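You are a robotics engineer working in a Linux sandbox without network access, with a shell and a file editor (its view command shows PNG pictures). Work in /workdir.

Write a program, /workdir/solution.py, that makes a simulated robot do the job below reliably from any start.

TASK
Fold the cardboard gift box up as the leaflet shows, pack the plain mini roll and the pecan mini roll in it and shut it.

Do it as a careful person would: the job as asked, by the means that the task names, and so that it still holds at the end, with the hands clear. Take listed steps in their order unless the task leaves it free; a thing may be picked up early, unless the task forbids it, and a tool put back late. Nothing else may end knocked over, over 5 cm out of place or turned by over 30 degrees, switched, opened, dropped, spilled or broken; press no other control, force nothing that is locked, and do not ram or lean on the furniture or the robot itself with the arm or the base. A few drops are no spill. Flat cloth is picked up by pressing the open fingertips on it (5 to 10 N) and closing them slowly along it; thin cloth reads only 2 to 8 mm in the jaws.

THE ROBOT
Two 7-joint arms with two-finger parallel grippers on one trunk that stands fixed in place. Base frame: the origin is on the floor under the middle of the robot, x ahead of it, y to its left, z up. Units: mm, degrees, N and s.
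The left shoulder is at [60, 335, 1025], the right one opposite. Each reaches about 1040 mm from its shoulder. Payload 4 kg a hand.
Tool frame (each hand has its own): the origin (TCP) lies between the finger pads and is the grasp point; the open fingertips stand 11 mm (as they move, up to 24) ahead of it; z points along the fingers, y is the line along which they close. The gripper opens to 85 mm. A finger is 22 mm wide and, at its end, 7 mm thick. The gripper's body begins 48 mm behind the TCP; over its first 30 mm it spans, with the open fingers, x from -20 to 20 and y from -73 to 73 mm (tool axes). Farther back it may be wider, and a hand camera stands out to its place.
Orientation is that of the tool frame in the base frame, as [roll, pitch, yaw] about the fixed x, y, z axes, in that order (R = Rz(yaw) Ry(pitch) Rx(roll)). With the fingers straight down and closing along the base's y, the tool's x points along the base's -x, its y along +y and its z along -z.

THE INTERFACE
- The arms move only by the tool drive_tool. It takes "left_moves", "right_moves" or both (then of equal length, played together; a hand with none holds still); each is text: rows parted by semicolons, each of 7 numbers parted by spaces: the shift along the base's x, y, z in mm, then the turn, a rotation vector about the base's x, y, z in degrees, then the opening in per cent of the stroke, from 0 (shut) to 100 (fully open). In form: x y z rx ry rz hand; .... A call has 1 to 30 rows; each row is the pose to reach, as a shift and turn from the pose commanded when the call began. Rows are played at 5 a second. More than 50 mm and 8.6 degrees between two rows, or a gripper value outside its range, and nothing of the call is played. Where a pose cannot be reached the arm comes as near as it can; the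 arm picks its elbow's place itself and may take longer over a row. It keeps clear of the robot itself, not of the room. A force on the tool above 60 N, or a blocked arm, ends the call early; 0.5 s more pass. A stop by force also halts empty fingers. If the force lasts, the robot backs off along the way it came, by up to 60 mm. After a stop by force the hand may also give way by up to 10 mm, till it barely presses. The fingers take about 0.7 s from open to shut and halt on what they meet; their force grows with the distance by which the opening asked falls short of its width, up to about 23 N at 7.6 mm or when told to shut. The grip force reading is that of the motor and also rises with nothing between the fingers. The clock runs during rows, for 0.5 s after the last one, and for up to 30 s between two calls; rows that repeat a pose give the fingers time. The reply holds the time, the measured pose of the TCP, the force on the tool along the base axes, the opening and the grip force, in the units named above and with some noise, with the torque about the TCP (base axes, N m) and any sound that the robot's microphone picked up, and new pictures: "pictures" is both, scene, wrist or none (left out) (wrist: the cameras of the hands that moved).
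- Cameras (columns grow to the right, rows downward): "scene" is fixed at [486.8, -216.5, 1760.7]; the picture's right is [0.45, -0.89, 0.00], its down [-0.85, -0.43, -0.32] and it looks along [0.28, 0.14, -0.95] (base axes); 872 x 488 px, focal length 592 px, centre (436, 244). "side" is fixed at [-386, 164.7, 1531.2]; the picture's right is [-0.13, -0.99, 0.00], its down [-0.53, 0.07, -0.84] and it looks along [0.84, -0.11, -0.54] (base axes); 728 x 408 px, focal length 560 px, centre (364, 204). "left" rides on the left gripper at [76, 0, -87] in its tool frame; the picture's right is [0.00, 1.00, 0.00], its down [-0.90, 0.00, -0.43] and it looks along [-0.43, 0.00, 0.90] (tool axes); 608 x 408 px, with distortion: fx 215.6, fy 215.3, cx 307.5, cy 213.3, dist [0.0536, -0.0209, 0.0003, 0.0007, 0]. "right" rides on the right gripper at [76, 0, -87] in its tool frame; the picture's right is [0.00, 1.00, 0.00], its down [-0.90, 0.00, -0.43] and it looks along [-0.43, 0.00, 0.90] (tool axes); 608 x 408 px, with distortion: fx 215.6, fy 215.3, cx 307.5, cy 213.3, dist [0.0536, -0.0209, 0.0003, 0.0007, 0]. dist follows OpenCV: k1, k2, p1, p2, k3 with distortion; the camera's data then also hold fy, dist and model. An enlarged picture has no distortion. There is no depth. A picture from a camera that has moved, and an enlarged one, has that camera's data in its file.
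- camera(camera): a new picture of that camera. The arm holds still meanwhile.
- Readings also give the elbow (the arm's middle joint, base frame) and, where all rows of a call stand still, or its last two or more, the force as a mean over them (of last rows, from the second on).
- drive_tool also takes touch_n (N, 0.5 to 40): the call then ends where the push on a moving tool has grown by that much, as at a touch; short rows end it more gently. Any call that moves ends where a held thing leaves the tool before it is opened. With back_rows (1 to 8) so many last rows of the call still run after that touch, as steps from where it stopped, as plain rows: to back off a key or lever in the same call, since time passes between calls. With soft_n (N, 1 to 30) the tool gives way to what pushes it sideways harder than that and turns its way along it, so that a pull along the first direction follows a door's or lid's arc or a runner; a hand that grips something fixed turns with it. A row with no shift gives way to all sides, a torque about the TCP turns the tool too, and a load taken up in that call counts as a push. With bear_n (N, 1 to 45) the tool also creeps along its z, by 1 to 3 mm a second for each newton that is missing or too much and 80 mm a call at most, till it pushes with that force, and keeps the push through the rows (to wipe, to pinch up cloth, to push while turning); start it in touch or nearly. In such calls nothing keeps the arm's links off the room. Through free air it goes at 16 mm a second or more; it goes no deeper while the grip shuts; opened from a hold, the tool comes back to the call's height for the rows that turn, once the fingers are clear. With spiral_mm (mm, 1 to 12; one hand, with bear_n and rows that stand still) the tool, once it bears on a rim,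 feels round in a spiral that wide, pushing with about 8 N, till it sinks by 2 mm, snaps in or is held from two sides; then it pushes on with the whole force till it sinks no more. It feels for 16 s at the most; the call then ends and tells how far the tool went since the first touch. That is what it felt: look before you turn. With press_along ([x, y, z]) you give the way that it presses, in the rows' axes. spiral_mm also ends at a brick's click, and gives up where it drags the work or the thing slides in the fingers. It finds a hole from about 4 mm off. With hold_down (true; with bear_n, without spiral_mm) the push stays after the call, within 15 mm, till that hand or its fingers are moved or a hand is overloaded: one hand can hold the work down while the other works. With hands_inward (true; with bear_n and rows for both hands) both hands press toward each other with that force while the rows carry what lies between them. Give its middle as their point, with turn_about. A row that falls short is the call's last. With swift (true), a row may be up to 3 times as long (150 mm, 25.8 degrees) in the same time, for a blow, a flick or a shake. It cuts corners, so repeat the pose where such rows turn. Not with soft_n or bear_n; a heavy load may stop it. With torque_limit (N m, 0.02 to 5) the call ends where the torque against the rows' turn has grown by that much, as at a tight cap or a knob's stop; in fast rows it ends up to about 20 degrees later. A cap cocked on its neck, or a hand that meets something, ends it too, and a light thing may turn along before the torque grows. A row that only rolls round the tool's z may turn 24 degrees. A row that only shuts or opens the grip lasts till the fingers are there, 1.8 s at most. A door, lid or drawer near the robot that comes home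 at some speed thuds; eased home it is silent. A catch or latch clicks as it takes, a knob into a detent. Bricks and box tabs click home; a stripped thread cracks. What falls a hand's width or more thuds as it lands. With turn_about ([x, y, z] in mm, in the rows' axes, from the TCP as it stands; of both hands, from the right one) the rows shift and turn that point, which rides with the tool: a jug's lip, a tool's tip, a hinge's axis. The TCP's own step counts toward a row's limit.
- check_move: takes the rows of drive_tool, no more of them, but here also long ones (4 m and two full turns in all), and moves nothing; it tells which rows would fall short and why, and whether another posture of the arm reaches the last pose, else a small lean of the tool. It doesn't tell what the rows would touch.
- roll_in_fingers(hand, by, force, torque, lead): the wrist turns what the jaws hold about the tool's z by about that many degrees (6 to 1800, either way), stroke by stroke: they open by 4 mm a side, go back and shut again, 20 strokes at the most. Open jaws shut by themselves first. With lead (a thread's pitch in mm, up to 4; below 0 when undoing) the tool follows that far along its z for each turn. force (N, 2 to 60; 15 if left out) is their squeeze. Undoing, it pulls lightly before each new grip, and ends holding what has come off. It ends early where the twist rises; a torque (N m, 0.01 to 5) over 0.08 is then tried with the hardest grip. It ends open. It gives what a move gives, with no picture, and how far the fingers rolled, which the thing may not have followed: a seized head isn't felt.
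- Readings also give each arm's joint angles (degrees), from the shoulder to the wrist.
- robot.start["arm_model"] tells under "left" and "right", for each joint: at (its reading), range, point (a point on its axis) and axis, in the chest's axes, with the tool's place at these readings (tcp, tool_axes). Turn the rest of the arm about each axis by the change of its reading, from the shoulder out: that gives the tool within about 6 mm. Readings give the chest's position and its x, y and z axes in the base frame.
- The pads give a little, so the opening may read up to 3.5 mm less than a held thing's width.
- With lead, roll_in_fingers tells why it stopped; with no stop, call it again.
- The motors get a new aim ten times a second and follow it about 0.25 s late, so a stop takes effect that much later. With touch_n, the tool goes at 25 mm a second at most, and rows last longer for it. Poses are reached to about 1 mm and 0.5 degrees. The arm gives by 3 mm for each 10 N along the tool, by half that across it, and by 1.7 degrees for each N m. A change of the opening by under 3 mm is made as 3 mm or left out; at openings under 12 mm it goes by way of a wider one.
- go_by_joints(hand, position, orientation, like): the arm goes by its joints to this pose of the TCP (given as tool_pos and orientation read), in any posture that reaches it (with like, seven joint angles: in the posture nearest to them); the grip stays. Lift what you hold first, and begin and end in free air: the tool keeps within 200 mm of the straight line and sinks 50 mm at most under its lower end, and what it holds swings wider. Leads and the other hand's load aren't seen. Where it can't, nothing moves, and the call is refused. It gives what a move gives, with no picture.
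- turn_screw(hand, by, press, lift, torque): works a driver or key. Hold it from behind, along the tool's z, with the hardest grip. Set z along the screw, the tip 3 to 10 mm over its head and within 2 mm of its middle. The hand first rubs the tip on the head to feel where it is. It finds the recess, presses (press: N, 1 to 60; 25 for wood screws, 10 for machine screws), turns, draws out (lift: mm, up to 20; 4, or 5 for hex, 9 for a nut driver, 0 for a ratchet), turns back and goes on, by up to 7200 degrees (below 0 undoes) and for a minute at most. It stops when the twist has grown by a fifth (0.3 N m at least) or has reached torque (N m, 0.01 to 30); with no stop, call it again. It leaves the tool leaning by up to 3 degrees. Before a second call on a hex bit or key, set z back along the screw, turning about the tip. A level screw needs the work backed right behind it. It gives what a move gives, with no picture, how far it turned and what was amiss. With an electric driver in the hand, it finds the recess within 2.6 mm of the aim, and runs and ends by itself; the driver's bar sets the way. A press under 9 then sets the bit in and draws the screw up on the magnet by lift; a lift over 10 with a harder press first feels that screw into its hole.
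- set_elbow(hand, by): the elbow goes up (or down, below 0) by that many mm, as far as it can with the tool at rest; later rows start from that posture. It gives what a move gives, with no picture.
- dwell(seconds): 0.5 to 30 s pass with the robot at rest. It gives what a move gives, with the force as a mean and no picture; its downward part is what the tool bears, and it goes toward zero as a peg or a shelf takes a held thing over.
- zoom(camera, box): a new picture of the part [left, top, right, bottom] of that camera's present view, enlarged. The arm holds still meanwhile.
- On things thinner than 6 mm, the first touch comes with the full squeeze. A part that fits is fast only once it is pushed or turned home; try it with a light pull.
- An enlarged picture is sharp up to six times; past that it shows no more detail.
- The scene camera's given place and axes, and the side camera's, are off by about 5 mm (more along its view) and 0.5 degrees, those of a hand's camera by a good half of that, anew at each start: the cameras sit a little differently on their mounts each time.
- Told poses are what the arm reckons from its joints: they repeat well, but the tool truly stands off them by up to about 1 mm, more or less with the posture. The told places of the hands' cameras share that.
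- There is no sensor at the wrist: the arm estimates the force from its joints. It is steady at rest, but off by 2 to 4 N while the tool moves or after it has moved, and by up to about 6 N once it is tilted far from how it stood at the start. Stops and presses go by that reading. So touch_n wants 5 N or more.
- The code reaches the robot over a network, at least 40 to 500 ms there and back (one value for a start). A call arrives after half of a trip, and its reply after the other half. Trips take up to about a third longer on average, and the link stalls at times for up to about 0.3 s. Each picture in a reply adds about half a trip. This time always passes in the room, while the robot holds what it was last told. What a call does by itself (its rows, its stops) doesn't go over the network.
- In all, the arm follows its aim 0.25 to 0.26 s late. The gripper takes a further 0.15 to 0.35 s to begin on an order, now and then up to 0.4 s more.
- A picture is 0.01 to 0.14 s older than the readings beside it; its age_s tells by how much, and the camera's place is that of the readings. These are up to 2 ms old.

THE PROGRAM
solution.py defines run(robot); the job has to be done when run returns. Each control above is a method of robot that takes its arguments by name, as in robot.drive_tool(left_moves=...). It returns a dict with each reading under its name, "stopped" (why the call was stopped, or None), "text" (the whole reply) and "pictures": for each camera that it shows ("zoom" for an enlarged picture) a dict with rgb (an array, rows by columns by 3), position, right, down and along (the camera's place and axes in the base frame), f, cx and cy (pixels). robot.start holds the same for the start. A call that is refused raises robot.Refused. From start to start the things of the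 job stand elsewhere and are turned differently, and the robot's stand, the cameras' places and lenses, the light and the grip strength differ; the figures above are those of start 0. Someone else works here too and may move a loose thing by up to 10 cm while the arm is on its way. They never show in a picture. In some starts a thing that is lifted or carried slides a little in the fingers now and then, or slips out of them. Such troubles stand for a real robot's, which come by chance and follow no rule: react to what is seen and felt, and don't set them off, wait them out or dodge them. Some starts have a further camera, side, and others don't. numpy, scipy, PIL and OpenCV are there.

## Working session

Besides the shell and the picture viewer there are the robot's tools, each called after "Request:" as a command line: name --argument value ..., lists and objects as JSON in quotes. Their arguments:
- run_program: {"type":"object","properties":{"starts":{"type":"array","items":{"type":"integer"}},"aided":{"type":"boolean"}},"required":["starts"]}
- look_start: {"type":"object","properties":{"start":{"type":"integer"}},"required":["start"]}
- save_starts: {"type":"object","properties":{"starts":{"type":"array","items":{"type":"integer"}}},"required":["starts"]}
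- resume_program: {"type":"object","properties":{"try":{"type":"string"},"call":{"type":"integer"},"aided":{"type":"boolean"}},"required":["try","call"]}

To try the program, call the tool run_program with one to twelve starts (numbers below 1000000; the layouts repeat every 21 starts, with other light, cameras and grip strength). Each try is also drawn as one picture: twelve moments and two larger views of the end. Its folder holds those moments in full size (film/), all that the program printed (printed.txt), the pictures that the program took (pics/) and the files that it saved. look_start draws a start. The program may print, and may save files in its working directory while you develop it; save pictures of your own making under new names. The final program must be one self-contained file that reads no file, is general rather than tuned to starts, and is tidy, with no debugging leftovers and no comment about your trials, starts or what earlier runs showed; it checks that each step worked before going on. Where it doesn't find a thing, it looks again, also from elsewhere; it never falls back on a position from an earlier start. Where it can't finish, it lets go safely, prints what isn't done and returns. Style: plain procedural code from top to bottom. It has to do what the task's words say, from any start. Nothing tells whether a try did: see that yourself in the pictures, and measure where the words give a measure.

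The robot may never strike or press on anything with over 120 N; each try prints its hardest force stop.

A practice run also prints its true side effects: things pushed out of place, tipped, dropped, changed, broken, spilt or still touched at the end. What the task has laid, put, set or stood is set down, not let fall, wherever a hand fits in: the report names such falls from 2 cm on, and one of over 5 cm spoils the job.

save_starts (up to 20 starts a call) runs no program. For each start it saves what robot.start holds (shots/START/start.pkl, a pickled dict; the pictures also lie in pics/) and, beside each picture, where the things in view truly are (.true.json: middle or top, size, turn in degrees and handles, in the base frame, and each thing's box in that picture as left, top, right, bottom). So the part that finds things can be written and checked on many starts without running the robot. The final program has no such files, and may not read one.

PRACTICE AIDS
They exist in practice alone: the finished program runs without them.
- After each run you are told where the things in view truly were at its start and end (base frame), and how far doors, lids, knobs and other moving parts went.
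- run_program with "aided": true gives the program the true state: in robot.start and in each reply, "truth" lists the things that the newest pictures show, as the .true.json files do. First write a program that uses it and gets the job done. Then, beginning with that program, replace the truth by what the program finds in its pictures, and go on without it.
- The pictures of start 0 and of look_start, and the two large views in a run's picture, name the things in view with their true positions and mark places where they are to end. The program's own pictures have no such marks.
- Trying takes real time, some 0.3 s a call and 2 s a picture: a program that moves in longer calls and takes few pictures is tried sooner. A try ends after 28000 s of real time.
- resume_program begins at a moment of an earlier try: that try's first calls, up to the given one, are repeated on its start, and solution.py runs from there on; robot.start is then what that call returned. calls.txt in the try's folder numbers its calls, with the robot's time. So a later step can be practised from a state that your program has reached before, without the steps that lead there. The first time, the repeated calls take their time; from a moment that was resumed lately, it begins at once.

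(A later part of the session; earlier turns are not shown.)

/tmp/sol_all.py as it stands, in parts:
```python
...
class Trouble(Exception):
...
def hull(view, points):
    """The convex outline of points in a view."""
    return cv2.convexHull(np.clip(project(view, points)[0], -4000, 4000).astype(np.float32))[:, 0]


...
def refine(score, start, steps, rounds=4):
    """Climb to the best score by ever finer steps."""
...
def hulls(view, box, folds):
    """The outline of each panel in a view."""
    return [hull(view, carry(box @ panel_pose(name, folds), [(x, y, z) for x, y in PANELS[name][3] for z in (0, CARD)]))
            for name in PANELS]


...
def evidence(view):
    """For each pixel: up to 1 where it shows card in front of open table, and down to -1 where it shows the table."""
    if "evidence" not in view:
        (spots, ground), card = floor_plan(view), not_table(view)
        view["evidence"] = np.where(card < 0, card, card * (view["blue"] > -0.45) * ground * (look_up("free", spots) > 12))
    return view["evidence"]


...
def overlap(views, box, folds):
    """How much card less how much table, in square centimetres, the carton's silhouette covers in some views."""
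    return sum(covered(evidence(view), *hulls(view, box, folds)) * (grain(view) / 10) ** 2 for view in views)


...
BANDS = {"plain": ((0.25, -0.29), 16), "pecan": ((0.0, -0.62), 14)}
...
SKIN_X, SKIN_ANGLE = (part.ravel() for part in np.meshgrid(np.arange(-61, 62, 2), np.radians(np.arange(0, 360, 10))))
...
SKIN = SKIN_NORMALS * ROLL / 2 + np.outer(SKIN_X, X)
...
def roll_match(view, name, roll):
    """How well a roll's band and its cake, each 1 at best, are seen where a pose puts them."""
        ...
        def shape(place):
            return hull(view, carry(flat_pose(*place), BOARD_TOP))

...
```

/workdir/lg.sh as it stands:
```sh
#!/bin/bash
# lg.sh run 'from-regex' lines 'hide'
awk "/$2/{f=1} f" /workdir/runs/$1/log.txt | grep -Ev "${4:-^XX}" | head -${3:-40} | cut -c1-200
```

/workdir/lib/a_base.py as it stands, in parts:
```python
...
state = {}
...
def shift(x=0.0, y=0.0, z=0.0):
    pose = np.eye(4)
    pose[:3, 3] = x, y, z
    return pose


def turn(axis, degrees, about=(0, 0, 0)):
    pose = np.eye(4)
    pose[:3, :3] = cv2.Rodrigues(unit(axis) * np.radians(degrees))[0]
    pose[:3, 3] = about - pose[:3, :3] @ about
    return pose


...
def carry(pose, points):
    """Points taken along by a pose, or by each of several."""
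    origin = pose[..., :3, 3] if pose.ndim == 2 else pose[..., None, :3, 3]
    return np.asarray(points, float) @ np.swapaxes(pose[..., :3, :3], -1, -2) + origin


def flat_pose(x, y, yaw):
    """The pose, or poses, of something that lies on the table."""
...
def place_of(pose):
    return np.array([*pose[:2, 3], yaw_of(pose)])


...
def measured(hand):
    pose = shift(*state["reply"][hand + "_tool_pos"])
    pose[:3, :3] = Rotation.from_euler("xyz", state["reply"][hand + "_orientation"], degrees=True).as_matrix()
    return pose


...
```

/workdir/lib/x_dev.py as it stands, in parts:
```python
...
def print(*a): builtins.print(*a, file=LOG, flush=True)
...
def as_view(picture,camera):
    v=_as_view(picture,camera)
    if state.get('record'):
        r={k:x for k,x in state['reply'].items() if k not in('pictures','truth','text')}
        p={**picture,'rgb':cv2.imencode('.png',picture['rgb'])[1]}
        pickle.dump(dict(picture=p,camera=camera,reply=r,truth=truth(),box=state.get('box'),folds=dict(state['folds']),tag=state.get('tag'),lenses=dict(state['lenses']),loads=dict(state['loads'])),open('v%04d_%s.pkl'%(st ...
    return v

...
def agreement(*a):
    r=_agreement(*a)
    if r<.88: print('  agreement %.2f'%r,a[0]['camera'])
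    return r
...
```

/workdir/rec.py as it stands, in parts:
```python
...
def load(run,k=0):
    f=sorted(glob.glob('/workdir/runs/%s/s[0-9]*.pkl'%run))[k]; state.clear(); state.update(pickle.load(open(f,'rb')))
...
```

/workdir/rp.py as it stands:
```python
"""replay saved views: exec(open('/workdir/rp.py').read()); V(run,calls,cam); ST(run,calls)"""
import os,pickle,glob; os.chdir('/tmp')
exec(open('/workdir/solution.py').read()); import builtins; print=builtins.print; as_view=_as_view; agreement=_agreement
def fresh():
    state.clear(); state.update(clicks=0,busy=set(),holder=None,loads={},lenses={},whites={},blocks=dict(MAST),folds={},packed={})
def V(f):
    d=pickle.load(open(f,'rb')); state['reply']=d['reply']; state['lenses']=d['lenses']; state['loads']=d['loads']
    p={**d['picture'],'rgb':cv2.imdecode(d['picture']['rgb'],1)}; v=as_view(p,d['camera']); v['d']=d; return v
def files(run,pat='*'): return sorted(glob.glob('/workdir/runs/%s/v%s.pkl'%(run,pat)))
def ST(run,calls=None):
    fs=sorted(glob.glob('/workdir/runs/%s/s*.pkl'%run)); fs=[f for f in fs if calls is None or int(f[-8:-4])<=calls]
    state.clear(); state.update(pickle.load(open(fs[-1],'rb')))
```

```bash
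cd /workdir; ./lg.sh 095_start46 '== shut the lid' 60 'holder'; echo; echo GOOD; ./lg.sh 095_start60 '== shut the lid' 60 'holder'
```

```text
== shut the lid
PLAN 0.6 [0.  0.  0.6] left [449. -24.] -60 
  glance r [ 0.3 -0.9  0.3]
  glance l [-0.  -0.8  0.2]
stroke #681 | l[-29. 152. 125.] e[ 1.2  0.5 -0.2] F[ 1.4  0.9 -0.2] w62.3 | box[-0.  1.  1.] y0 t0 BW=43
stroke #682 | l[-29. 103. 160.] e[ 0.8 -0.2 -0.4] F[ 0.7  1.9 -0.2] w62.3 | box[-0.  1.  1.] y0 t0 LID=3 BW=63
stroke #683 | l[-29.  51. 175.] e[ 0.7 -0.   0.3] F[1.  1.1 1.2] w62.3 | box[-0.  1.  1.] y0 t0 LID=5 RBE=89 LBE=89
stroke #684 | l[-29.  33. 175.] e[ 1.1  0.  -0. ] F[1.7 2.9 1.4] w62.3 | box[-0.  1.  1.] y0 t0
stroke #685 | l[-29.   3. 168.] e[1.1 0.7 0. ] F[1.8 3.3 1.2] w62.3 | box[-0.  1.  2.] y0 t0 LID=22
stroke #686 | l[-29. -24. 153.] e[1.1 0.2 0.1] F[1.9 4.3 0.1] w62.6 | box[-0.  1.  2.] y0 t0 LID=41
stroke #687 | l[-29. -11. 152.] e[1.  0.6 0.1] F[1.6 2.3 0. ] w38.8 | box[-0.  1.  2.] y0 t0
stroke #688 | l[-29. -24. 144.] e[1.1 0.9 0.7] F[3.1 0.7 1.5] w38.8 | box[-0.  1.  2.] y0 t0 FL=60 LID=45
stroke #689 | l[-29. -28. 140.] e[1.4 1.1 0.4] F[1.6 1.9 1.4] w38.8 | box[-0.  1.  1.] y0 t0 FL=66 LID=47
stroke #690 | l[-29. -24. 128.] e[ 1.3 -0.1  0.3] F[0.9 0.8 1.7] w51.4 | box[-0.  1.  1.] y0 t0 FL=77
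stroke #691 | l[-29. -17. 116.] e[0.9 0.2 0.4] F[1.6 0.2 2.9] w64.4 | box[-0.  1.  1.] y0 t0 FL=87
stroke #692 | l[-29. -15. 105.] e[1.3 0.2 1.4] F[-0.1  0.1  4.9] w65.1 | box[-0.  1.  1.] y0 t0 FL=92 LID=57
stroke #693 | l[-29. -13.  96.] e[ 1.4 -0.9  1.8] F[ 0.1 -1.1  5.9] w65.5 | box[-0.  1.  1.] y0 t0 LID=67
stroke #694 | l[-28.  -7.  88.] e[1.7 0.5 1.8] F[ 2.  -0.8  5.6] w66.5 | box[-0.  1.  1.] y0 t0 LID=71 FL=110
stroke #695 | l[-28. -11.  86.] e[1.6 2.2 3.8] F[1.2 1.7 8.4] w66.5 | box[-0.  1.  1.] y0 t0 LID=72 FL=107
stroke #696 | l[-28. -16.  83.] e[1.7 5.3 5.9] F[ 0.2  5.4 12.1] w67.5 | box[-0.  1.  1.] y0 t0 FL=102 RW=105
stroke #697 | l[-28. -15.  79.] e[ 1.9 10.6  8.7] F[-2.4 10.4 15.4] w69.6 | box[-0.  1.  1.] y0 t0 LID=73 RW=107
held #698 | l[-28. -16.  79.] e[1.8 9.9 8.4] F[-1.6  8.9 14.6] w69.6 | box[-0.  1.  1.] y0 t0 RW=108
    STOP stopped in row 1 (left hand): the held thing left the tool; the commanded pose is now the measured o
up #701 | l[-30. -26.  85.] e[ 0.3 -0.2 -0.5] F[1.6 2.5 2.4] w64.0 | box[-1. -0.  1.] y0 t0 FL=97 LID=80 RW=102
later #702 | l[-30. -27.  85.] e[-0.2 -1.1 -0.9] F[0.3 2.  1.7] w64.0 | box[-1.  0.  1.] y0 t0
SEEN #714 [449. -25. -59.] [ 2.6 -0.3 -0.5] WT 86/94 IW 90/86 BW 85/86 LID 90/79 FL 90/94 ('plain', array([   0.,   37., -179.])) ('pecan', array([   8.,  -18., -180.]))

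GOOD
== shut the lid
PLAN 0.0 [0. 0. 0.] left [466. 220.] -45 
  glance r [0.2 1.5 0. ]
  glance l [-0.   0.3  0.1]
stroke #653 | l[-30. 149. 128.] e[-0.3  0.2 -0.1] F[ 0.1 -0.3  0.8] w62.3 | box[-0. -0.  1.] y0 t0 BW=44
stroke #654 | l[-30. 102. 162.] e[-0.   0.2  0.4] F[ 0.6 -0.4  0.6] w62.3 | box[-0. -0.  1.] y0 t0 LID=3 BW=63
stroke #655 | l[-31.  51. 175.] e[-0.8  0.1  0.2] F[0.4 0.1 0.4] w62.3 | box[-0. -0.  1.] y0 t0 LID=5 RBE=89 LBE=89
stroke #656 | l[-30.  34. 176.] e[-0.2  0.2  0.3] F[0.1 0.3 0.9] w62.3 | box[-0. -0.  2.] y0 t0
stroke #657 | l[-30.   2. 169.] e[-0.3  0.3  0.7] F[-0.1  1.2  2. ] w62.3 | box[-0. -0.  2.] y0 t0 LID=22
stroke #658 | l[-30. -24. 154.] e[0.1 0.2 0.6] F[-0.1  1.5  1.6] w62.3 | box[-0. -0.  2.] y0 t0 LID=40
stroke #659 | l[-31. -11. 152.] e[-0.7  0.4  0.3] F[-0.  -0.3  0.6] w38.8 | box[-0. -0.  2.] y0 t0
stroke #660 | l[-31. -24. 144.] e[-0.5  0.6  0.4] F[0.8 0.3 1.2] w38.8 | box[-0. -0.  1.] y0 t0 FL=61 LID=45
stroke #661 | l[-30. -29. 140.] e[-0.3  0.   0.3] F[1.4 0.8 2.2] w38.4 | box[-0. -0.  1.] y0 t0 FL=65 LID=47
stroke #662 | l[-30. -24. 128.] e[-0.4 -0.   0.6] F[ 0.8 -0.1  2.5] w50.7 | box[-0. -0.  1.] y0 t0 FL=79
stroke #663 | l[-30. -17. 117.] e[0.3 0.1 0.7] F[ 1.  -0.7  2.5] w64.8 | box[-0. -0.  1.] y0 t0 FL=88
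stroke #664 | l[-30. -15. 104.] e[-0.5 -0.4  0.9] F[ 0.3 -0.7  2.3] w64.8 | box[-0. -0.  1.] y0 t0 FL=95 LID=55
stroke #665 | l[-30. -12.  96.] e[-0.1 -0.5  1.9] F[-0.1 -1.9  5.7] w65.2 | box[-0. -0.  1.] y0 t0 LID=66
stroke #666 | l[-30.  -7.  88.] e[0.3 0.4 1.8] F[-0.6 -2.1  6.2] w66.9 | box[1. 1. 1.] y0 t0 LID=71 FL=111
stroke #667 | l[-30. -13.  84.] e[0.3 0.1 1.8] F[-1.4 -1.   5.7] w65.9 | box[1. 1. 1.] y0 t0 LID=76 FL=103
    STOP stopped in row 3 (left hand): the held thing left the tool; the commanded pose is now the measured o
stroke #670 | l[-30. -21.  77.] e[0.3 0.1 0.4] F[-0.5  1.6  2.9] w64.4 | box[1. 1. 1.] y0 t0 LID=87 FL=92
stroke #671 | l[-30. -25.  71.] e[0.3 0.6 0.2] F[-0.1  1.3  2.7] w64.4 | box[1. 1. 1.] y0 t0 LID=93 FL=87
held #672 | l[-30. -25.  71.] e[0.3 0.4 0.2] F[-0.2  1.1  2.9] w64.4 | box[1. 1. 1.] y0 t0
up #673 | l[-30. -26.  86.] e[-0.  -0.3 -0.2] F[ 0.1 -0.4  0.8] w64.4 | box[1. 1. 1.] y0 t0
later #674 | l[-30. -26.  86.] e[-0.1 -0.1 -0.2] F[ 0.1 -0.1  0.8] w64.4 | box[1. 1. 1.] y0 t0
SEEN #684 [467. 221. -44.] [-1.3 -0.7 -0. ] WT 86/93 IW 94/86 BW 86/88 LID 90/94 FL 90/86 ('plain', array([  -4.,   37., -179.])) ('pecan', array([  -2.,  -16., -180.]))
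```

```bash
cd /workdir; ./lg.sh 095_start65 '== lock the front' 50 'XX'; echo; echo 63; ./lg.sh 095_start63 '== lock the front' 26 'XX'
```

```text
== lock the front wall
PLAN 5.6 [2.3 0.3 0.  2.8] right [500. 225.] 15 slide
  glance l [-1.6  2.2  0.4]
SEEN #384 [500. 225.  15.] [-1.7  1.4  0.1] 
== lock the front wall
PLAN 3.1 [0.  0.3 0.  2.8] right [500. 225.] 15 
  glance l [-2.   1.1  0.1]
  glance r [ 1.5 -2.   0.1]
stroke #400 | r[-40. -66.  99.] e[0.  0.  0.4] F[ 0.8 -0.3 -0.5] w48.0 | box[-1.  2.  1.] y0 t0 IW=54 WT=4 LFE=89 FW=87 RFE=89
stroke #401 | r[-40. -49.  71.] e[-0.   0.5  1.8] F[ 0.5 -0.6  3.5] w49.1 | box[-1.  2.  1.] y0 t0 WT=12 IW=92 FW=90 RFE=91
stroke #402 | r[-40. -47.  56.] e[ 0.3  1.9 10.8] F[-2.4 -0.6 15.1] w28.4 | box[-1.  2.  1.] y0 t0 WT=19 IW=123
stroke #403 | r[-40. -56.  41.] e[-0.5  1.2  1.8] F[0.8 4.2 2.6] w9.7 | box[-1.  2.  1.] y0 t0 IW=125 WT=54 RS=87
  glance l [-3.7 -3.   0.2]
    STOP stopped in row 3 (right hand): the held thing left the tool; the commanded pose is now the measured 
press #417 | l[ 65. -52.  74.] e[-0.2 -0.5 14.2] F[-7.2  4.9 27.1] w0.0 | r[-36. -53.  45.] e[-0.2 -0.1 -0.3] F[4.7 0.8 0. ] w13.6 | box[5. 4. 2.] y0 t1 WT=73 IW=100 FW=89 BW=-0
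    heard: click, click
shut #420 | l[ 67. -51.  72.] e[ 1.3  0.9 12.2] F[-1.   5.1 23.1] w0.0 | r[-35. -52.  43.] e[ 1.3  0.2 23.6] F[-6.1 -8.3 32.6] w9.7 | box[7. 4. 2.] y-1 t1 WT=91 IW=90 FW=90 RS=89 LS=89
SEEN #433 [507. 223.  14.] [-1.2  0.2  0.4] RS 84/89 FW 90/89 WT 86/90 IW 94/89
== raise the back wall
PLAN 0.0 [0. 0.] left [507. 223.] 14 
  glance l [-4.4  0.5 -0.3]
stroke #438 | l[ -0. -59.  46.] e[-0.1 -0.8  0.2] F[-0.6 -0.3  0.6] w34.4 | box[ 4. -0.  2.] y0 t0
stroke #440 | l[ -0.  20. 123.] e[-0.1 -0.3  1.6] F[-1.  -2.7  1.7] w9.7 | box[ 5. 24. 50.] y0 t49 BW=46 LID=3
stroke #442 | l[ -0. -59.  47.] e[-0.1 -0.7  0.5] F[-0.4 -0.3 -1.1] w34.4 | box[ 5. -1.  1.] y0 t0 WT=88 IW=92 BW=19 LID=-0
SEEN #448 [507. 223.  13.] [-1.6  0.3  0.2] RS 85/89 BW 19/19
== fold in the left wing
PLAN 2.9 [2.4 0.  0.1 0.4] left [550. 225.] 45 slide
  glance l [-2.   1.3  0.3]
SEEN #466 [551. 225.  45.] [-1.2  1.3  0.1] RS 85/89
== fold in the left wing
PLAN 0.5 [0.  0.  0.  0.4] left [551. 225.] 45 
  glance r [ 3.8 -2.5  0.1]
  glance l [-0.2 -0.4  0.4]
stroke #484 | l[  6.  44. 210.] e[ 0.4  0.7 -0.1] F[ 0.7  2.4 -0.7] w42.0 | box[ 1. -1.  4.] y0 t2 FL=2 IW=90 WT=90 LBE=89 BW=79 LID=10 RBE=89
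stroke #485 | l[  7.  62. 169.] e[0.5 0.3 0.3] F[-0.1  0.5 -1.1] w15.3 | box[ 1. -1.  3.] y0 t1 LID=7 BW=82
mid #493 | r[-117.   30.  139.] e[-1.8  2.9 -0.7] F[-1.4  1.7 -1.4] w0.0 | l[  9.  61. 168.] e[ 2.6 -0.9  0.7] F[ 1.8 -2.6  0.5] w3.2 | box[  5. -12.   2.] y1 t0 FL=1 LW=49 WT=89
first #494 | r[-64.  37. 138.] e[-1.5 -4.  -1.5] F[-1.1 -5.7 -4.2] w0.0 | l[  9.  63. 167.] e[3.1 1.8 0.2] F[2.6 1.6 0.8] w3.2 | box[ 4. -8.  2.] y0 t0 LW=161 LID=9 BW=80
peak #496 | r[-59.  42. 139.] e[-1.1 -5.  -1.4] F[-0.7 -5.4 -3.3] w0.0 | l[ 10.  64. 167.] e[3.4 2.5 0.1] F[2.7 3.  0.6] w3.2 | box[ 3. -7.  2.] y0 t0 LW=171
stroke #501 | l[ 26. 195. 199.] e[ 0.8 -0.2 -0.1] F[-1.1 -0.1 -1. ] w44.0 | box[ 2. -1.  1.] y-1 t0 LID=1 LW=101 BW=40 RBE=87 LBE=87
SEEN #508 [554. 225.  44.] [-1.6  0.7 -0.1] BW 41/40 LW 101/101
== fold in the right wing
PLAN 3.4 [2.8 0.  0.  0.4] left [500. 175.] -45 slide
  glance l [-1.5  1.2  0.2]
SEEN #526 [501. 176. -45.] [-1.7 -1.3  0.1] 
== fold in the right wing
PLAN 0.4 [0.  0.  0.  0.4] left [501. 176.] -45 
  glance r [0.6 4.2 0.3]
  glance l [0.4 0.3 0.1]
stroke #544 | l[ -6.  44. 210.] e[-0.4  0.4 -0.7] F[-1.1 -0.6 -1.3] w42.8 | box[-0. -2.  3.] y0 t2 IW=87 WT=92 RBE=89 BW=82 LID=6 LBE=89
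stroke #545 | l[ -6.  62. 168.] e[-0.3 -0.1 -1. ] F[-0.  -1.9 -1.1] w14.8 | box[-0. -2.  3.] y0 t2

63
== lock the front wall
PLAN 5.0 [0. 0. 0. 5.] right [567.  30.] 14 
  glance l [ 0.4 -1.6 -0.2]
  glance r [ 0.3 -1.   0.1]
stroke #301 | r[ 40. -64.  99.] e[-0.3  1.3  0.4] F[-0.3 -2.7 -1. ] w47.9 | box[-0.  1.  1.] y0 t0 BW=0 IW=56 WT=4 RFE=89 FW=87 LFE=89
stroke #302 | r[ 40. -47.  70.] e[0.1 1.6 0.9] F[-0.8 -1.8  2.4] w48.3 | box[-0.  1.  1.] y0 t0 WT=11 IW=91 RFE=91 FW=90
stroke #303 | r[ 41. -49.  53.] e[1.  0.3 7.3] F[-1.4 -6.1  9.8] w28.0 | box[-0.  1.  1.] y0 t0 WT=16 IW=123
stroke #304 | r[ 42. -57.  46.] e[1.5 0.  7.1] F[-2.3 -3.5  9.5] w11.5 | box[-0.  1.  1.] y0 t0 WT=49 IW=124 RS=87
  glance l [ 0.5 -2.6 -0.1]
press #319 | l[-66. -52.  74.] e[ 1.3 -1.8 15.6] F[-7.3  3.5 27.3] w0.0 | r[ 41. -55.  46.] e[0.1 0.8 0.3] F[ 1.4 -2.8 -1.9] w13.3 | box[0. 3. 2.] y0 t1 WT=73 IW=100 FW=89 LS=88
shut #322 | l[-64. -51.  73.] e[ 3.2 -0.9 15. ] F[-3.7  2.9 24. ] w0.0 | r[ 43. -55.  45.] e[ 1.6  0.4 25.6] F[-12.   -7.2  34.6] w9.4 | box[0. 4. 2.] y0 t1 WT=78 IW=103 RS=89
again #323 | l[-64. -52.  73.] e[ 3.1 -1.3 15. ] F[-4.9  3.1 24.9] w0.0 | r[ 43. -55.  45.] e[ 0.  -0.2  0.1] F[ 2.  -3.   0.5] w9.4 | box[0. 4. 3.] y1 t1
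  glance l [-0.  -3.1 -0.7]
    heard: click, click
press #336 | l[-66. -54.  73.] e[ 2.5 -4.3 18.1] F[-5.  -0.5 26.1] w0.0 | r[ 39. -56.  47.] e[-0.5  1.8  1.6] F[-0.8 -2.7 -1.2] w13.3 | box[0. 2. 3.] y0 t2 WT=83 IW=96
shut #339 | l[-65. -52.  72.] e[ 3.4 -2.4 16.9] F[-1.8 -0.2 24.2] w0.0 | r[ 41. -57.  45.] e[ 1.4  1.3 26.1] F[-12.7  -7.4  34.4] w9.4 | box[2. 2. 2.] y0 t1 WT=90 IW=91
    left hand out of reach, approached as far as the arm can: row 1
    left hand out of reach, approached as far as the arm can: row 1
UNWIND left [-5.8, 4.8, -5.0, 99.0, 0.4, 76.1, 0.8]
  agreement 0.88 left
SEEN #357 [568.  34.  15.] [ 1.6 -1.3  0.3] RS 84/89 FW 90/89 WT 86/90 IW 94/89
== raise the back wall
PLAN 0.0 [0. 0.] left [568.  34.] 15 
  glance l [-2.6 -1.7 -0.5]
stroke #362 | l[ -0. -58.  47.] e[-0.3 -0.3  1.1] F[-0.6 -0.   1.2] w33.6 | box[2. 1. 1.] y0 t0 IW=89
stroke #364 | l[  0.  20. 123.] e[ 0.1 -0.1  1.4] F[-3.7 -0.5  2.4] w9.4 | box[ 4. 26. 50.] y0 t48 IW=90 FW=90 BW=45 LID=3
```

```bash
cd /workdir; grep -E "^SEEN|^==|Could|agreement" runs/095_start65/log.txt | awk '/#526/{f=1} f' | cut -c1-200 | head -40; echo; grep -E "^SEEN|^==|Could|agreement" runs/095_start46/log.txt | tail -22 | cut -c1-220
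```

```text
SEEN #526 [501. 176. -45.] [-1.7 -1.3  0.1] 
== fold in the right wing
SEEN #567 [501. 176. -45.] [-2.1 -1.  -0.2] WT 86/92 IW 94/87 FL 8/1 RW 99/100
== fold in the flap
SEEN #600 [492. 164. -45.] [-0.5 -0.8  0.4] FW 40/89 WT 86/93 IW 90/86 FL 61/58
== lock the front wall
SEEN #617 [624.  72. -30.] [-1.  -1.5  0.2] FW 90/89 WT 86/93 IW 90/86
== pack the plain roll
Could not lock the front wall: the tabs do not click home.
SEEN #734 [644.  71. -30.] [-0.5 -0.   0.5] WT 36/89 IW 70/90
== lock the front wall
Could not lock the front wall: the tabs do not click home.
SEEN #855 [661.  71. -30.] [-0.7 -0.5  0.2] WT 36/90 IW 70/90
== lock the front wall
SEEN #872 [626.  74. -30.] [-0.9  0.1  0.8] WT 36/90 IW 70/90
== lock the front wall
Could not lock the front wall: the tabs do not click home.
SEEN #993 [642.  72. -29.] [-0.6 -0.8  0.5] WT 36/89 IW 70/90
== lock the front wall

== fold in the left wing
  agreement 0.86 right
SEEN #408 [ 500.  -49. -135.] [-1.4 -0.  -0.7] LS 84/89
== fold in the left wing
  agreement 0.85 right
SEEN #448 [ 497.  -50. -136.] [-0.8 -0.3 -0.5] WT 86/92 BW 40/41 FL 5/1 LW 100/100
== fold in the right wing
SEEN #468 [451. -24. -61.] [-1.2  0.7 -0.3] LS 84/90 WT 86/92 FL 5/1
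== fold in the right wing
SEEN #508 [448. -23. -60.] [-1.8  1.2 -0.2] LS 84/90 WT 86/94 IW 90/85 FL 5/1 RW 100/102
== fold in the flap
SEEN #538 [447. -24. -60.] [-1.6  0.4 -0.3] LS 84/90 WT 86/94 IW 90/85 BW 32/37 LID 7/-0 FL 56/58
== pack the plain roll
SEEN #579 [447. -24. -60.] [-1.5  0.6 -0.2] LS 84/90 WT 86/94 IW 90/85 BW 31/37 LID 8/-0 ('plain', array([   0.,   35., -180.]))
== pack the pecan roll
SEEN #600 [447. -24. -60.] [-1.1  0.6 -0.2] LS 84/90 WT 86/94 IW 90/85 BW 31/37 LID 8/-0 ('plain', array([ -0.,  34., 179.]))
== pack the pecan roll
SEEN #641 [449. -23. -60.] [-1.   1.  -0.2] LS 84/90 WT 86/94 IW 90/85 BW 31/37 LID 8/-0 ('plain', array([  -0.,   36., -180.])) ('pecan', array([   9.,  -19., -180.]))
== put the serving board back
SEEN #663 [449. -24. -60.] [-0.3  0.2 -0.1] LS 84/90 WT 86/94 IW 90/85 BW 31/37 LID 8/-0 ('plain', array([   0.,   37., -179.])) ('pecan', array([   8.,  -18., -180.]))
== shut the lid
SEEN #714 [449. -25. -59.] [ 2.6 -0.3 -0.5] WT 86/94 IW 90/86 BW 85/86 LID 90/79 FL 90/94 ('plain', array([   0.,   37., -179.])) ('pecan', array([   8.,  -18., -180.]))
```

```bash
cd /workdir; cat > /tmp/t.py <<'E'
exec(open('/workdir/rp.py').read())
ST('095_start65',567)
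fs=[f for f in files('095_start65','*') if 590<=int(f.split('/v')[-1][:4])<=600]; print(fs)
vs=[V(f) for f in fs[-2:]]
state['folds']=vs[0]['d']['folds']; state['box']=vs[0]['d']['box']; print(state['folds'],place_of(state['box']))
scene,close=vs
box=flat_pose(492,164,-45); ims=[]
for fw in (40,90):
    F={**state['folds'],'front wall':fw}; print(fw,[overlap([v],box,F) for v in vs],agreement(close,box,F))
for v in vs:
    im=v['rgb'].astype(np.uint8)[...,::-1].copy(); g=np.dstack([((evidence(v)+1)*127).astype(np.uint8)]*3)
    for I in (im,g): cv2.polylines(I,[h.astype(np.int32) for h in hulls(v,box,{**state['folds'],'front wall':40})],True,(0,0,255),1)
    ims.append(cv2.resize(np.hstack([im,g]),(1216,int(1216*im.shape[0]/im.shape[1]/2))))
cv2.imwrite('/workdir/my/a.png',np.vstack(ims))
E
python /tmp/t.py; cat > /tmp/t2.py <<'E'
exec(open('/workdir/rp.py').read())
import re
for d in sorted(glob.glob('/workdir/runs/09[45]_start*')):
    run=d.split('/')[-1]; log=open(d+'/log.txt').read(); D=re.findall(r'DIRECT (.*)',log); k=0
    fs=files(run,'*'); 
    for i,f in enumerate(fs):
        if int(f.split('/v')[-1][:4])<400 or 'scene' in f: continue
        q=pickle.load(open(f,'rb'))
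        if q['loads'] and q['camera'] in q['loads']:
            h=q['camera']; state['reply']=q['reply']; M=measured(h)@q['loads'][h]
            for n in BANDS:
                t=q['truth'].get(n+' mini roll')
                if t and t['centre'][2]>790:
                    e=carry(np.linalg.inv(M),t['centre']); s=np.sign(M[:3,0]@q['box'][:3,0])
                    fin=None
                    for g in fs[i+1:]:
                        p=pickle.load(open(g,'rb'))
                        if not p['loads'] and n+' mini roll' in p['truth'] and '' in p['truth']:
                            T=p['truth']['']; fin=carry(np.linalg.inv(flat_pose(*T['centre'][:2],T['yaw'])),p['truth'][n+' mini roll']['centre']); break
                    print(run[-11:],n,D[k] if k<len(D) else '', 'in hand',e,'tilt',t['tilt'],'box x %.1f'%(e[0]*s),'final',fin); k+=1
E
python /tmp/t2.py
```

```text
['/workdir/runs/095_start65/v0597_scene.pkl', '/workdir/runs/095_start65/v0600_left.pkl']
{'front wall': np.float64(89.3139137284673), 'wall top': np.float64(85.99175006695597), 'inner wall': np.float64(94.0), 'back wall': 44, 'lid': np.float64(-0.029359377861671053), 'flap': 59, 'left side': np.float64(90.1895049889023), 'left front ear': np.float64(89.07617003609967), 'left back ear': np.float64(87.51581906739939), 'left wing': np.float64(100.5665728398756), 'right side': np.float64(86.90431575140228), 'right front ear': np.float64(88.60236010820329), 'right back ear': np.float64(87.74360014909209), 'right wing': np.float64(98.62126486940399)} [502.7 175.1 -44.6]
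40 [np.float64(439.82781664480206), np.float64(650.3782375334775)] 0.5967741935483871
90 [np.float64(440.8486548694705), np.float64(650.3782375334775)] 0.5967741935483871
094_start46 plain right (-10, 30, 0) in hand [0.8 1.  3.2] tilt 2 box x 0.8 final [ 2.3 34.8 22. ]
094_start46 pecan right (0, 0, 0) in hand [ 5.8 -0.9  0.7] tilt 1 box x 5.8 final [  6.3 -16.6  22. ]
094_start47 plain right (-10, 0, 0) in hand [ 8.5 -2.4  3.1] tilt 1 box x 8.5 final [ 6.9 33.1 22. ]
094_start47 pecan right (-10, 0, 0) in hand [3.6 0.7 0.9] tilt 1 box x 3.6 final [  6.  -19.2  22. ]
094_start50 plain right (-10, 15, 0) in hand [3.7 0.2 0.8] tilt 10 box x 3.7 final [ 3.4 35.3 22. ]
094_start50 pecan right (-10, 0, 0) in hand [5.7 0.4 1.4] tilt 2 box x 5.7 final [  6.7 -18.5  22. ]
094_start56 plain right (0, -15, 0) in hand [ 3.3 -0.8 -0.8] tilt 15 box x 3.3 final [ 4.1 34.6 22. ]
094_start56 pecan right (0, 0, 0) in hand [ 4.5 -1.2 -1.8] tilt 3 box x 4.5 final [  3.9 -18.5  22. ]
094_start57 plain right (0, 15, 0) in hand [-0.5 -0.3  0. ] tilt 15 box x 0.5 final [-2.5 33.7 22. ]
094_start57 pecan right (0, 30, 0) in hand [ 2.8 -2.5 -2.1] tilt 12 box x -2.8 final [ -4.5 -17.1  22. ]
094_start61 plain right (0, -15, 180) in hand [ 3.2 -1.5  1.1] tilt 0 box x 3.2 final [ 2.1 31.8 22. ]
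094_start61 pecan left (0, 15, 0) in hand [ 1.3 -0.9  0.5] tilt 7 box x -1.3 final [ -2.8 -18.4  22. ]
094_start63 plain right (-10, -30, 180) in hand [-1.3  0.2 -4.8] tilt 3 box x -1.3 final [-3.8 33.4 22. ]
094_start63 pecan right (-10, -15, 0) in hand [-3.4 -0.1 -4.8] tilt 4 box x -3.4 final [ -3.5 -19.7  22. ]
094_start69 plain right (0, 0, 0) in hand [-2.  -0.   0.3] tilt 4 box x -2.0 final [-0.5 34.1 22. ]
094_start69 pecan right (0, -30, 0) in hand [-1.9  0.7 -0.3] tilt 7 box x 1.9 final [  0.8 -18.   22. ]
094_start70 plain right (0, -30, 180) in hand [ 2.5 -1.6  1.6] tilt 1 box x 2.5 final [ 1.4 35.4 22. ]
094_start70 pecan right (0, 0, 0) in hand [-3.1 -0.4  1.9] tilt 1 box x -3.1 final [ -3.5 -17.7  22. ]
094_start79 plain right (-10, 0, 0) in hand [ 8.1 -0.9  1.9] tilt 1 box x 8.1 final [ 6.2 33.6 22. ]
094_start79 pecan right (-10, 0, 0) in hand [1.8 1.4 2.4] tilt 1 box x 1.8 final [  0.3 -18.9  22. ]
095_start46 plain right (-10, 30, 0) in hand [-0.7  0.4  2.3] tilt 1 box x -0.7 final [-1.6 33.2 22. ]
095_start46 pecan right (0, 0, 0) in hand [ 8.4 -0.1  0.5] tilt 1 box x 8.4 final [  8.7 -18.9  22. ]
095_start51 plain right (0, 15, 0) in hand [ 3.1 -1.7 -3.8] tilt 15 box x 3.1 final [ 2.6 33.9 22. ]
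095_start51 pecan right (0, 0, 0) in hand [ 4.2 -1.4  1.3] tilt 1 box x 4.2 final [  3.6 -18.5  22. ]
095_start53 plain right (0, 0, 0) in hand [5.  1.1 2.1] tilt 1 box x 5.0 final [ 7.1 36.3 22. ]
095_start53 pecan right (0, 0, 180) in hand [-6.4 -0.1  1.4] tilt 1 box x -6.4 final [ -4.3 -19.5  22. ]
095_start58 plain right (-10, -15, 0) in hand [9.5 0.9 2.7] tilt 1 box x 9.5 final [10.6 36.1 22. ]
095_start58 pecan left (0, 15, 0) in hand [-1.2 -0.4 -1.4] tilt 9 box x 1.2 final [  1.4 -18.4  22. ]
095_start60 plain left (-10, 0, 0) in hand [-4.6  1.2  1.2] tilt 1 box x -4.6 final [-4.9 34.6 22. ]
095_start60 pecan right (0, -15, 0) in hand [-0.1  0.   0.8] tilt 4 box x 0.1 final [ -3.5 -16.3  22. ]
095_start62 plain right (-10, 0, 180) in hand [-3.1  2.1  1.9] tilt 2 box x -3.1 final [-7.9 35.5 22. ]
095_start62 pecan right (0, -30, 180) in hand [ 0.6  0.2 -0.3] tilt 1 box x 0.6 final [ -3.4 -16.7  22. ]
095_start63 plain right (-10, -15, 180) in hand [-0.1  1.1 -2.2] tilt 3 box x -0.1 final [-2.1 34.6 22. ]
095_start63 pecan right (-10, 0, 0) in hand [-1.9  2.2  0.4] tilt 3 box x -1.9 final [ -2.1 -17.7  22. ]
095_start64 plain right (0, 0, 0) in hand [ 6.2 -0.4  0.4] tilt 1 box x 6.2 final [ 7.  34.8 22. ]
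095_start64 pecan right (0, 30, 0) in hand [2.4 0.4 0. ] tilt 0 box x 2.4 final [  5.  -16.7  22. ]
095_start66 plain right (0, 30, 0) in hand [ 1.8 -1.2  0.3] tilt 3 box x 1.8 final [ 0.7 34.6 22. ]
095_start66 pecan right (0, 0, 0) in hand [4.5 1.1 1.6] tilt 1 box x 4.5 final [  5.7 -18.4  22. ]
095_start77 plain right (0, -15, 0) in hand [-0.1 -0.2 -2.4] tilt 15 box x -0.1 final [ 2.  33.9 22. ]
095_start77 pecan right (0, 0, 180) in hand [1.2 0.1 0.7] tilt 0 box x 1.2 final [  1.1 -18.4  22. ]
095_start78 plain right (0, 15, 0) in hand [ 3.7 -1.5  0.5] tilt 4 box x -3.7 final [-3. 34. 22.]
095_start78 pecan right (0, 30, 0) in hand [-0.1 -1.6 -2.2] tilt 1 box x 0.1 final [  0.7 -18.   22. ]
```

View /workdir/my/a.png

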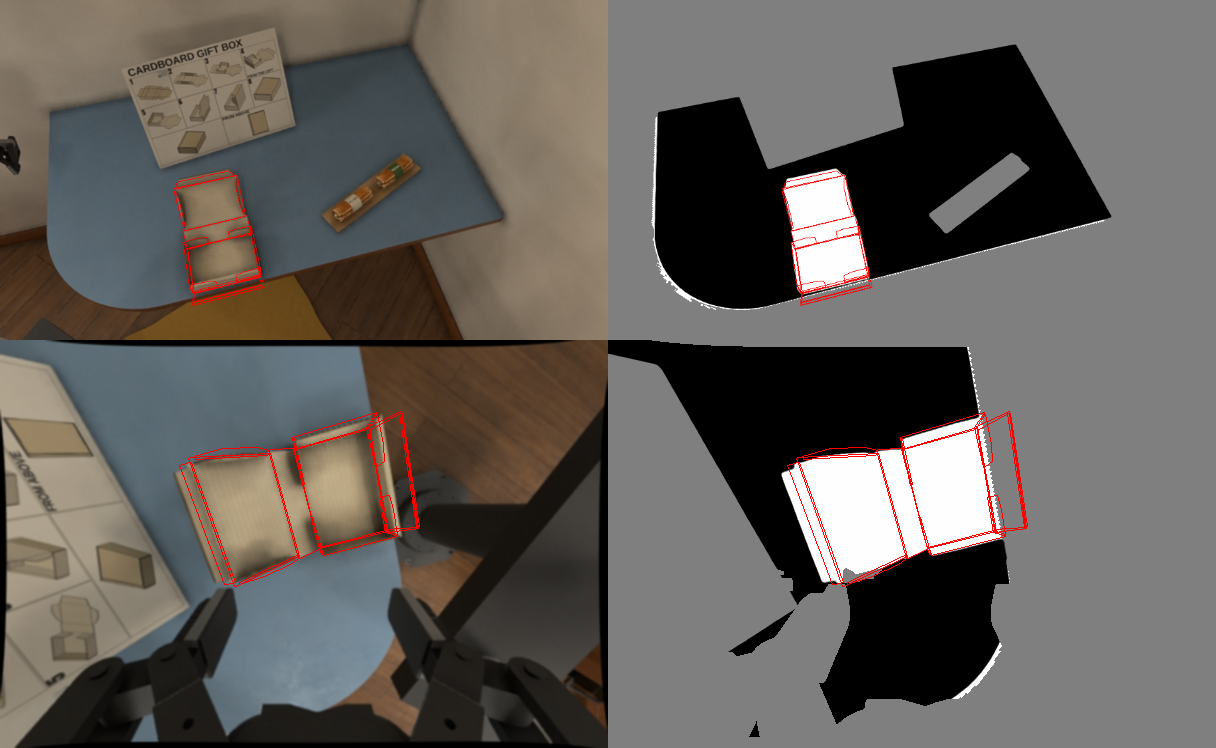

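```bash
cd /workdir; cat > /tmp/t2.py <<'E'
exec(open('/workdir/rp.py').read())
import re
L=[]
for d in sorted(glob.glob('/workdir/runs/09[345]_start*')):
    run=d.split('/')[-1]
    for f in files(run,'*'):
        if int(f.split('/v')[-1][:4])<400 or 'scene' in f: continue
        q=pickle.load(open(f,'rb'))
        if q['loads'] and q['camera'] in q['loads']:
            for n in BANDS:
                t=q['truth'].get(n+' mini roll')
                if t and t['centre'][2]>790: L.append((run,f,n,t))
pickle.dump(L,open('/tmp/held.pkl','wb')); print(len(L))
ims=[]
for run,f,n,t in L[-24::2][:12]:
    ST(run,int(f.split('/v')[-1][:4])); v=V(f); h=v['camera']; M=measured(h)@state['loads'][h]
    im=v['rgb'].astype(np.uint8)[...,::-1].copy()
    cv2.polylines(im,[hull(v,carry(M,SKIN)).astype(np.int32),hull(v,carry(M,SKIN[abs(SKIN_X)<16])).astype(np.int32)],True,(0,0,255),1)
    ims.append(im[:,130:490])
cv2.imwrite('/workdir/my/a.png',np.vstack([np.hstack(ims[i:i+4]) for i in (0,4,8)]))
E
python /tmp/t2.py
```

```text
61
```

View /workdir/my/a.png

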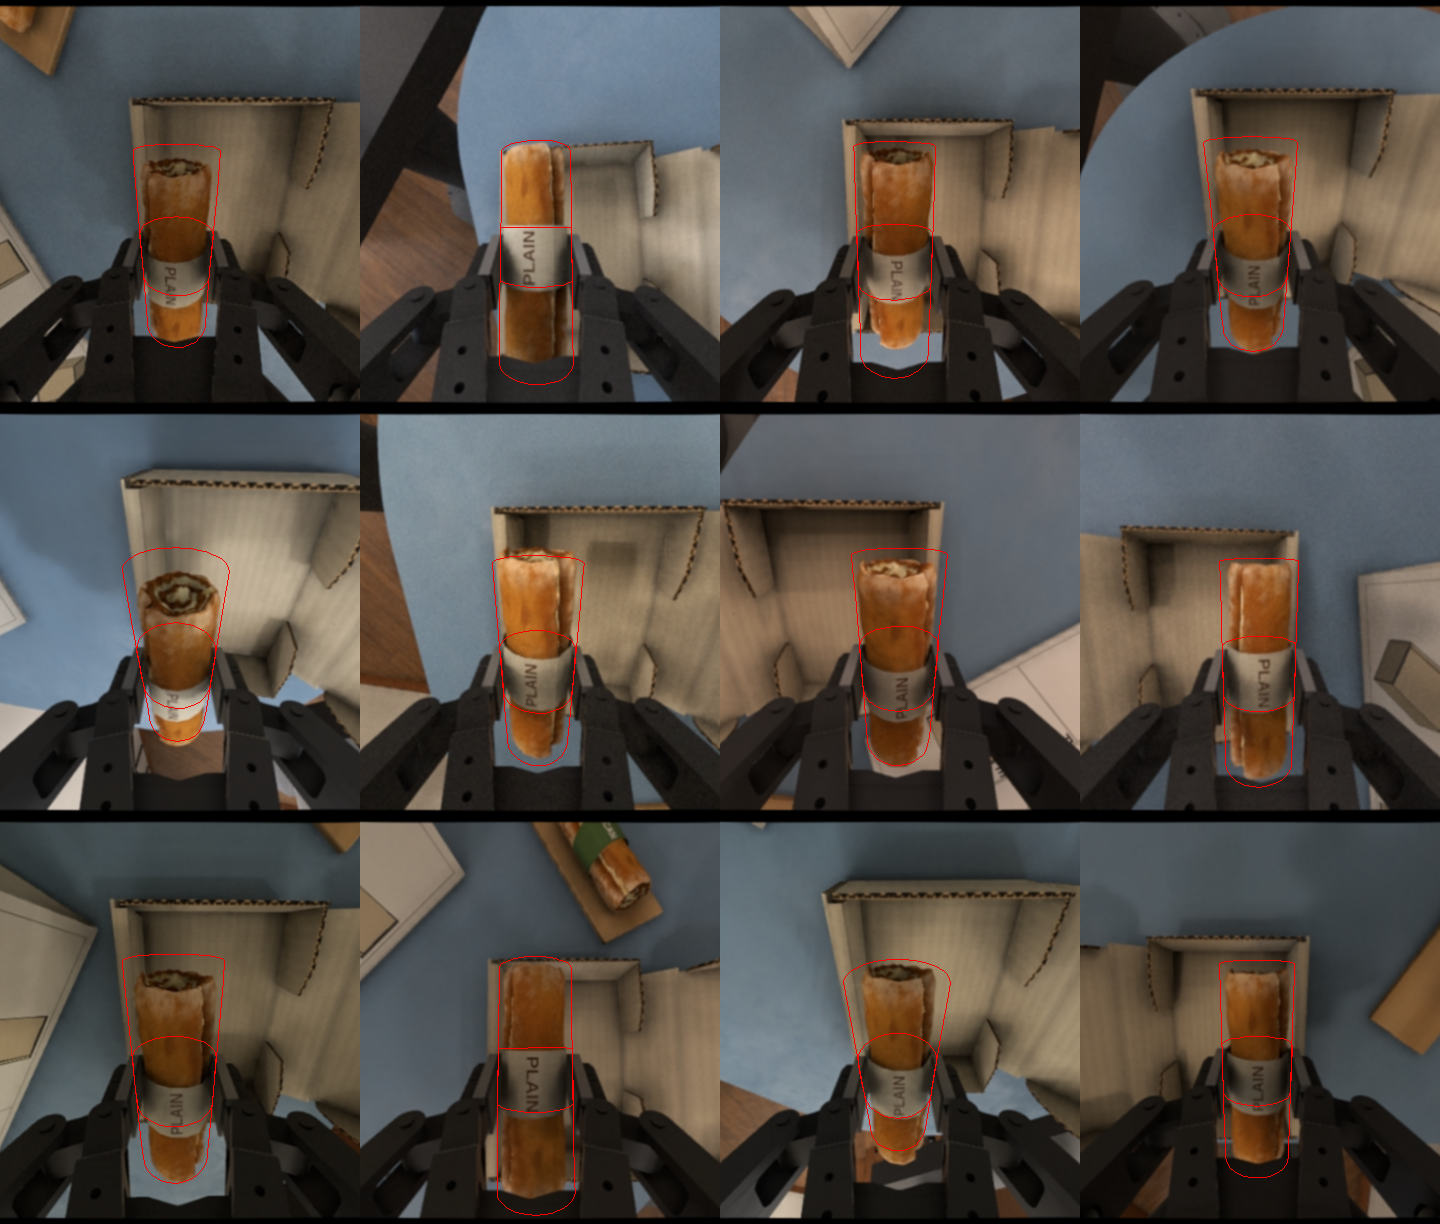

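```bash
cd /workdir; cat > /tmp/t2.py <<'E'
exec(open('/workdir/rp.py').read())
L=pickle.load(open('/tmp/held.pkl','rb')); R=[]
for run,f,n,t in L:
    ST(run,int(f.split('/v')[-1][:4])); q=pickle.load(open(f,'rb')); h=q['camera']; load=q['loads'][h]
    state['reply']=q['reply']; state['lenses']=q['lenses']; state['loads']={}
    v=as_view({**q['picture'],'rgb':cv2.imdecode(q['picture']['rgb'],1)},h); M=measured(h)@load
    e=carry(np.linalg.inv(M),t['centre']); s=np.sign(load[0,0])
    a=refine(lambda p:roll_match(v,n,M@shift(p[0])@turn(Y,p[1])).sum(),(0,0),(4,6))
    b=refine(lambda p:roll_match(v,n,M@shift(p[0])).sum(),(0,),(4,))
    c=refine(lambda p:roll_match(v,n,M@shift(p[0],0,p[2])@turn(Y,p[1])).sum()-(p[2]/3)**2*.02,(0,0,0),(4,6,2))
    R.append([n=='plain',e[0]*s,e[2],(a[1][0]-e[0])*s,(b[1][0]-e[0])*s,(c[1][0]-e[0])*s,a[0],t['tilt'],a[1][1],np.degrees(np.arcsin(load[2,0]*s))])
R=np.array(R); print(R[np.argsort(R[:,-1])][::2]); 
for k in (0,1): print(R[R[:,0]==k].mean(0),R[R[:,0]==k].std(0))
print(abs(R).max(0),R.min(0))
E
python /tmp/t2.py
```

```text
[[  1.    2.1   1.   -4.6  -4.1  -8.1   0.9   1.    5.2 -30. ]
 [  0.    1.8  -1.4  -2.3   8.2  -0.8   0.3   1.    7.5 -30. ]
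 [  0.    0.6   3.6   2.9   2.9  -0.6   0.4   0.    0.  -15. ]
 [  1.   -3.3  -0.8   2.3   1.8  -5.7   1.   15.   -3.8 -15. ]
 [  0.    0.1   0.8 -10.1  -4.1 -10.6   0.6   4.   19.5 -15. ]
 [  0.    3.4  -4.8   5.1   8.1   1.6   0.4   4.   13.5 -15. ]
 [  0.    0.8  -2.2  -2.8  -2.8  -4.8   0.4  15.   -3.8 -15. ]
 [  1.   -6.9   2.   -2.1  -1.1  -6.6   1.1   1.   12.    0. ]
 [  0.   -4.5  -1.8   0.5   1.   -3.5   0.5   3.   14.2   0. ]
 [  1.   -8.1   1.9   0.1   0.1  -1.4   1.1   1.   14.2   0. ]
 [  0.   -4.2   1.3  -2.3  -1.8  -3.8   0.5   1.   14.2   0. ]
 [  0.   -6.4   1.4  -2.6  -2.6  -3.1   0.5   1.  -12.8  -0. ]
 [  1.    2.    0.3   4.5   1.5   1.5   0.9   4.    6.8   0. ]
 [  1.   -8.5   3.1  -3.5  -4.5  -7.5   0.9   1.   10.5   0. ]
 [  0.   -4.2   1.9  -2.3  -2.3  -6.3   0.5   1.   11.2   0. ]
 [  1.   -9.3   2.5  -2.7  -1.7  -6.7   1.2   1.   12.8   0. ]
 [  0.   -4.5   1.6  -3.    2.5  -4.    0.4   1.   12.    0. ]
 [  0.    1.9   0.4   0.1   3.1  -1.9   0.4   3.   12.8   0. ]
 [  0.   -8.4   0.5  -1.6  -0.1  -5.1   0.4   1.   13.5   0. ]
 [  0.    1.2  -1.4  -9.2  -2.2 -10.2   0.4   9.  -37.5  15. ]
 [  1.   -2.5  -1.8   1.5  -2.    0.5   1.1  16.   30.   15. ]
 [  0.   -1.1   1.4  -6.4  -2.9  -4.4   0.5   8.    9.8  15. ]
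 [  1.   -3.7   0.8  -0.8  -1.8  -0.3   0.9  10.   26.2  15. ]
 [  1.    0.5   0.   -0.5  -4.5  -2.5   0.9  15.   31.5  15. ]
 [  1.   -0.1  -2.2   0.1   0.6   4.1   0.8   3.    1.5  15. ]
 [  0.    0.1  -2.2  -5.1   1.9  -5.1   0.7   1.  -74.2  30. ]
 [  0.   -1.9  -2.1  -6.6  -3.6  -6.6   0.5  13.  -28.5  30. ]
 [  0.   -2.8  -2.1  -9.2  -3.7  -7.7   0.5  12.  -28.5  30. ]
 [  0.    0.6  -0.3  -4.6  -3.6  -5.1   0.4   1.   26.2  30. ]
 [  1.   -1.3  -4.8  -4.7   0.3  -4.7   0.8   3.   18.   30. ]
 [  1.    0.7   2.3  -4.7   0.3  -1.7   0.9   1.  -18.8  30. ]]
[ 0.  -1.8  0.1 -3.2 -0.2 -4.7  0.5  4.3  1.   2.5] [ 0.   3.1  1.8  3.5  3.4  2.7  0.1  5.  21.3 16.5]
[ 1.  -2.1  0.4 -1.6 -1.4 -4.3  0.9  4.7  5.3  6.8] [ 0.   3.7  2.1  3.5  2.1  5.1  0.1  5.5 15.3 17.4]
[ 1.   9.5  4.8 10.1  8.2 23.   1.2 16.  74.2 30. ] [  0.   -9.5  -4.8 -10.1  -7.  -23.    0.3   0.  -74.2 -30. ]
```

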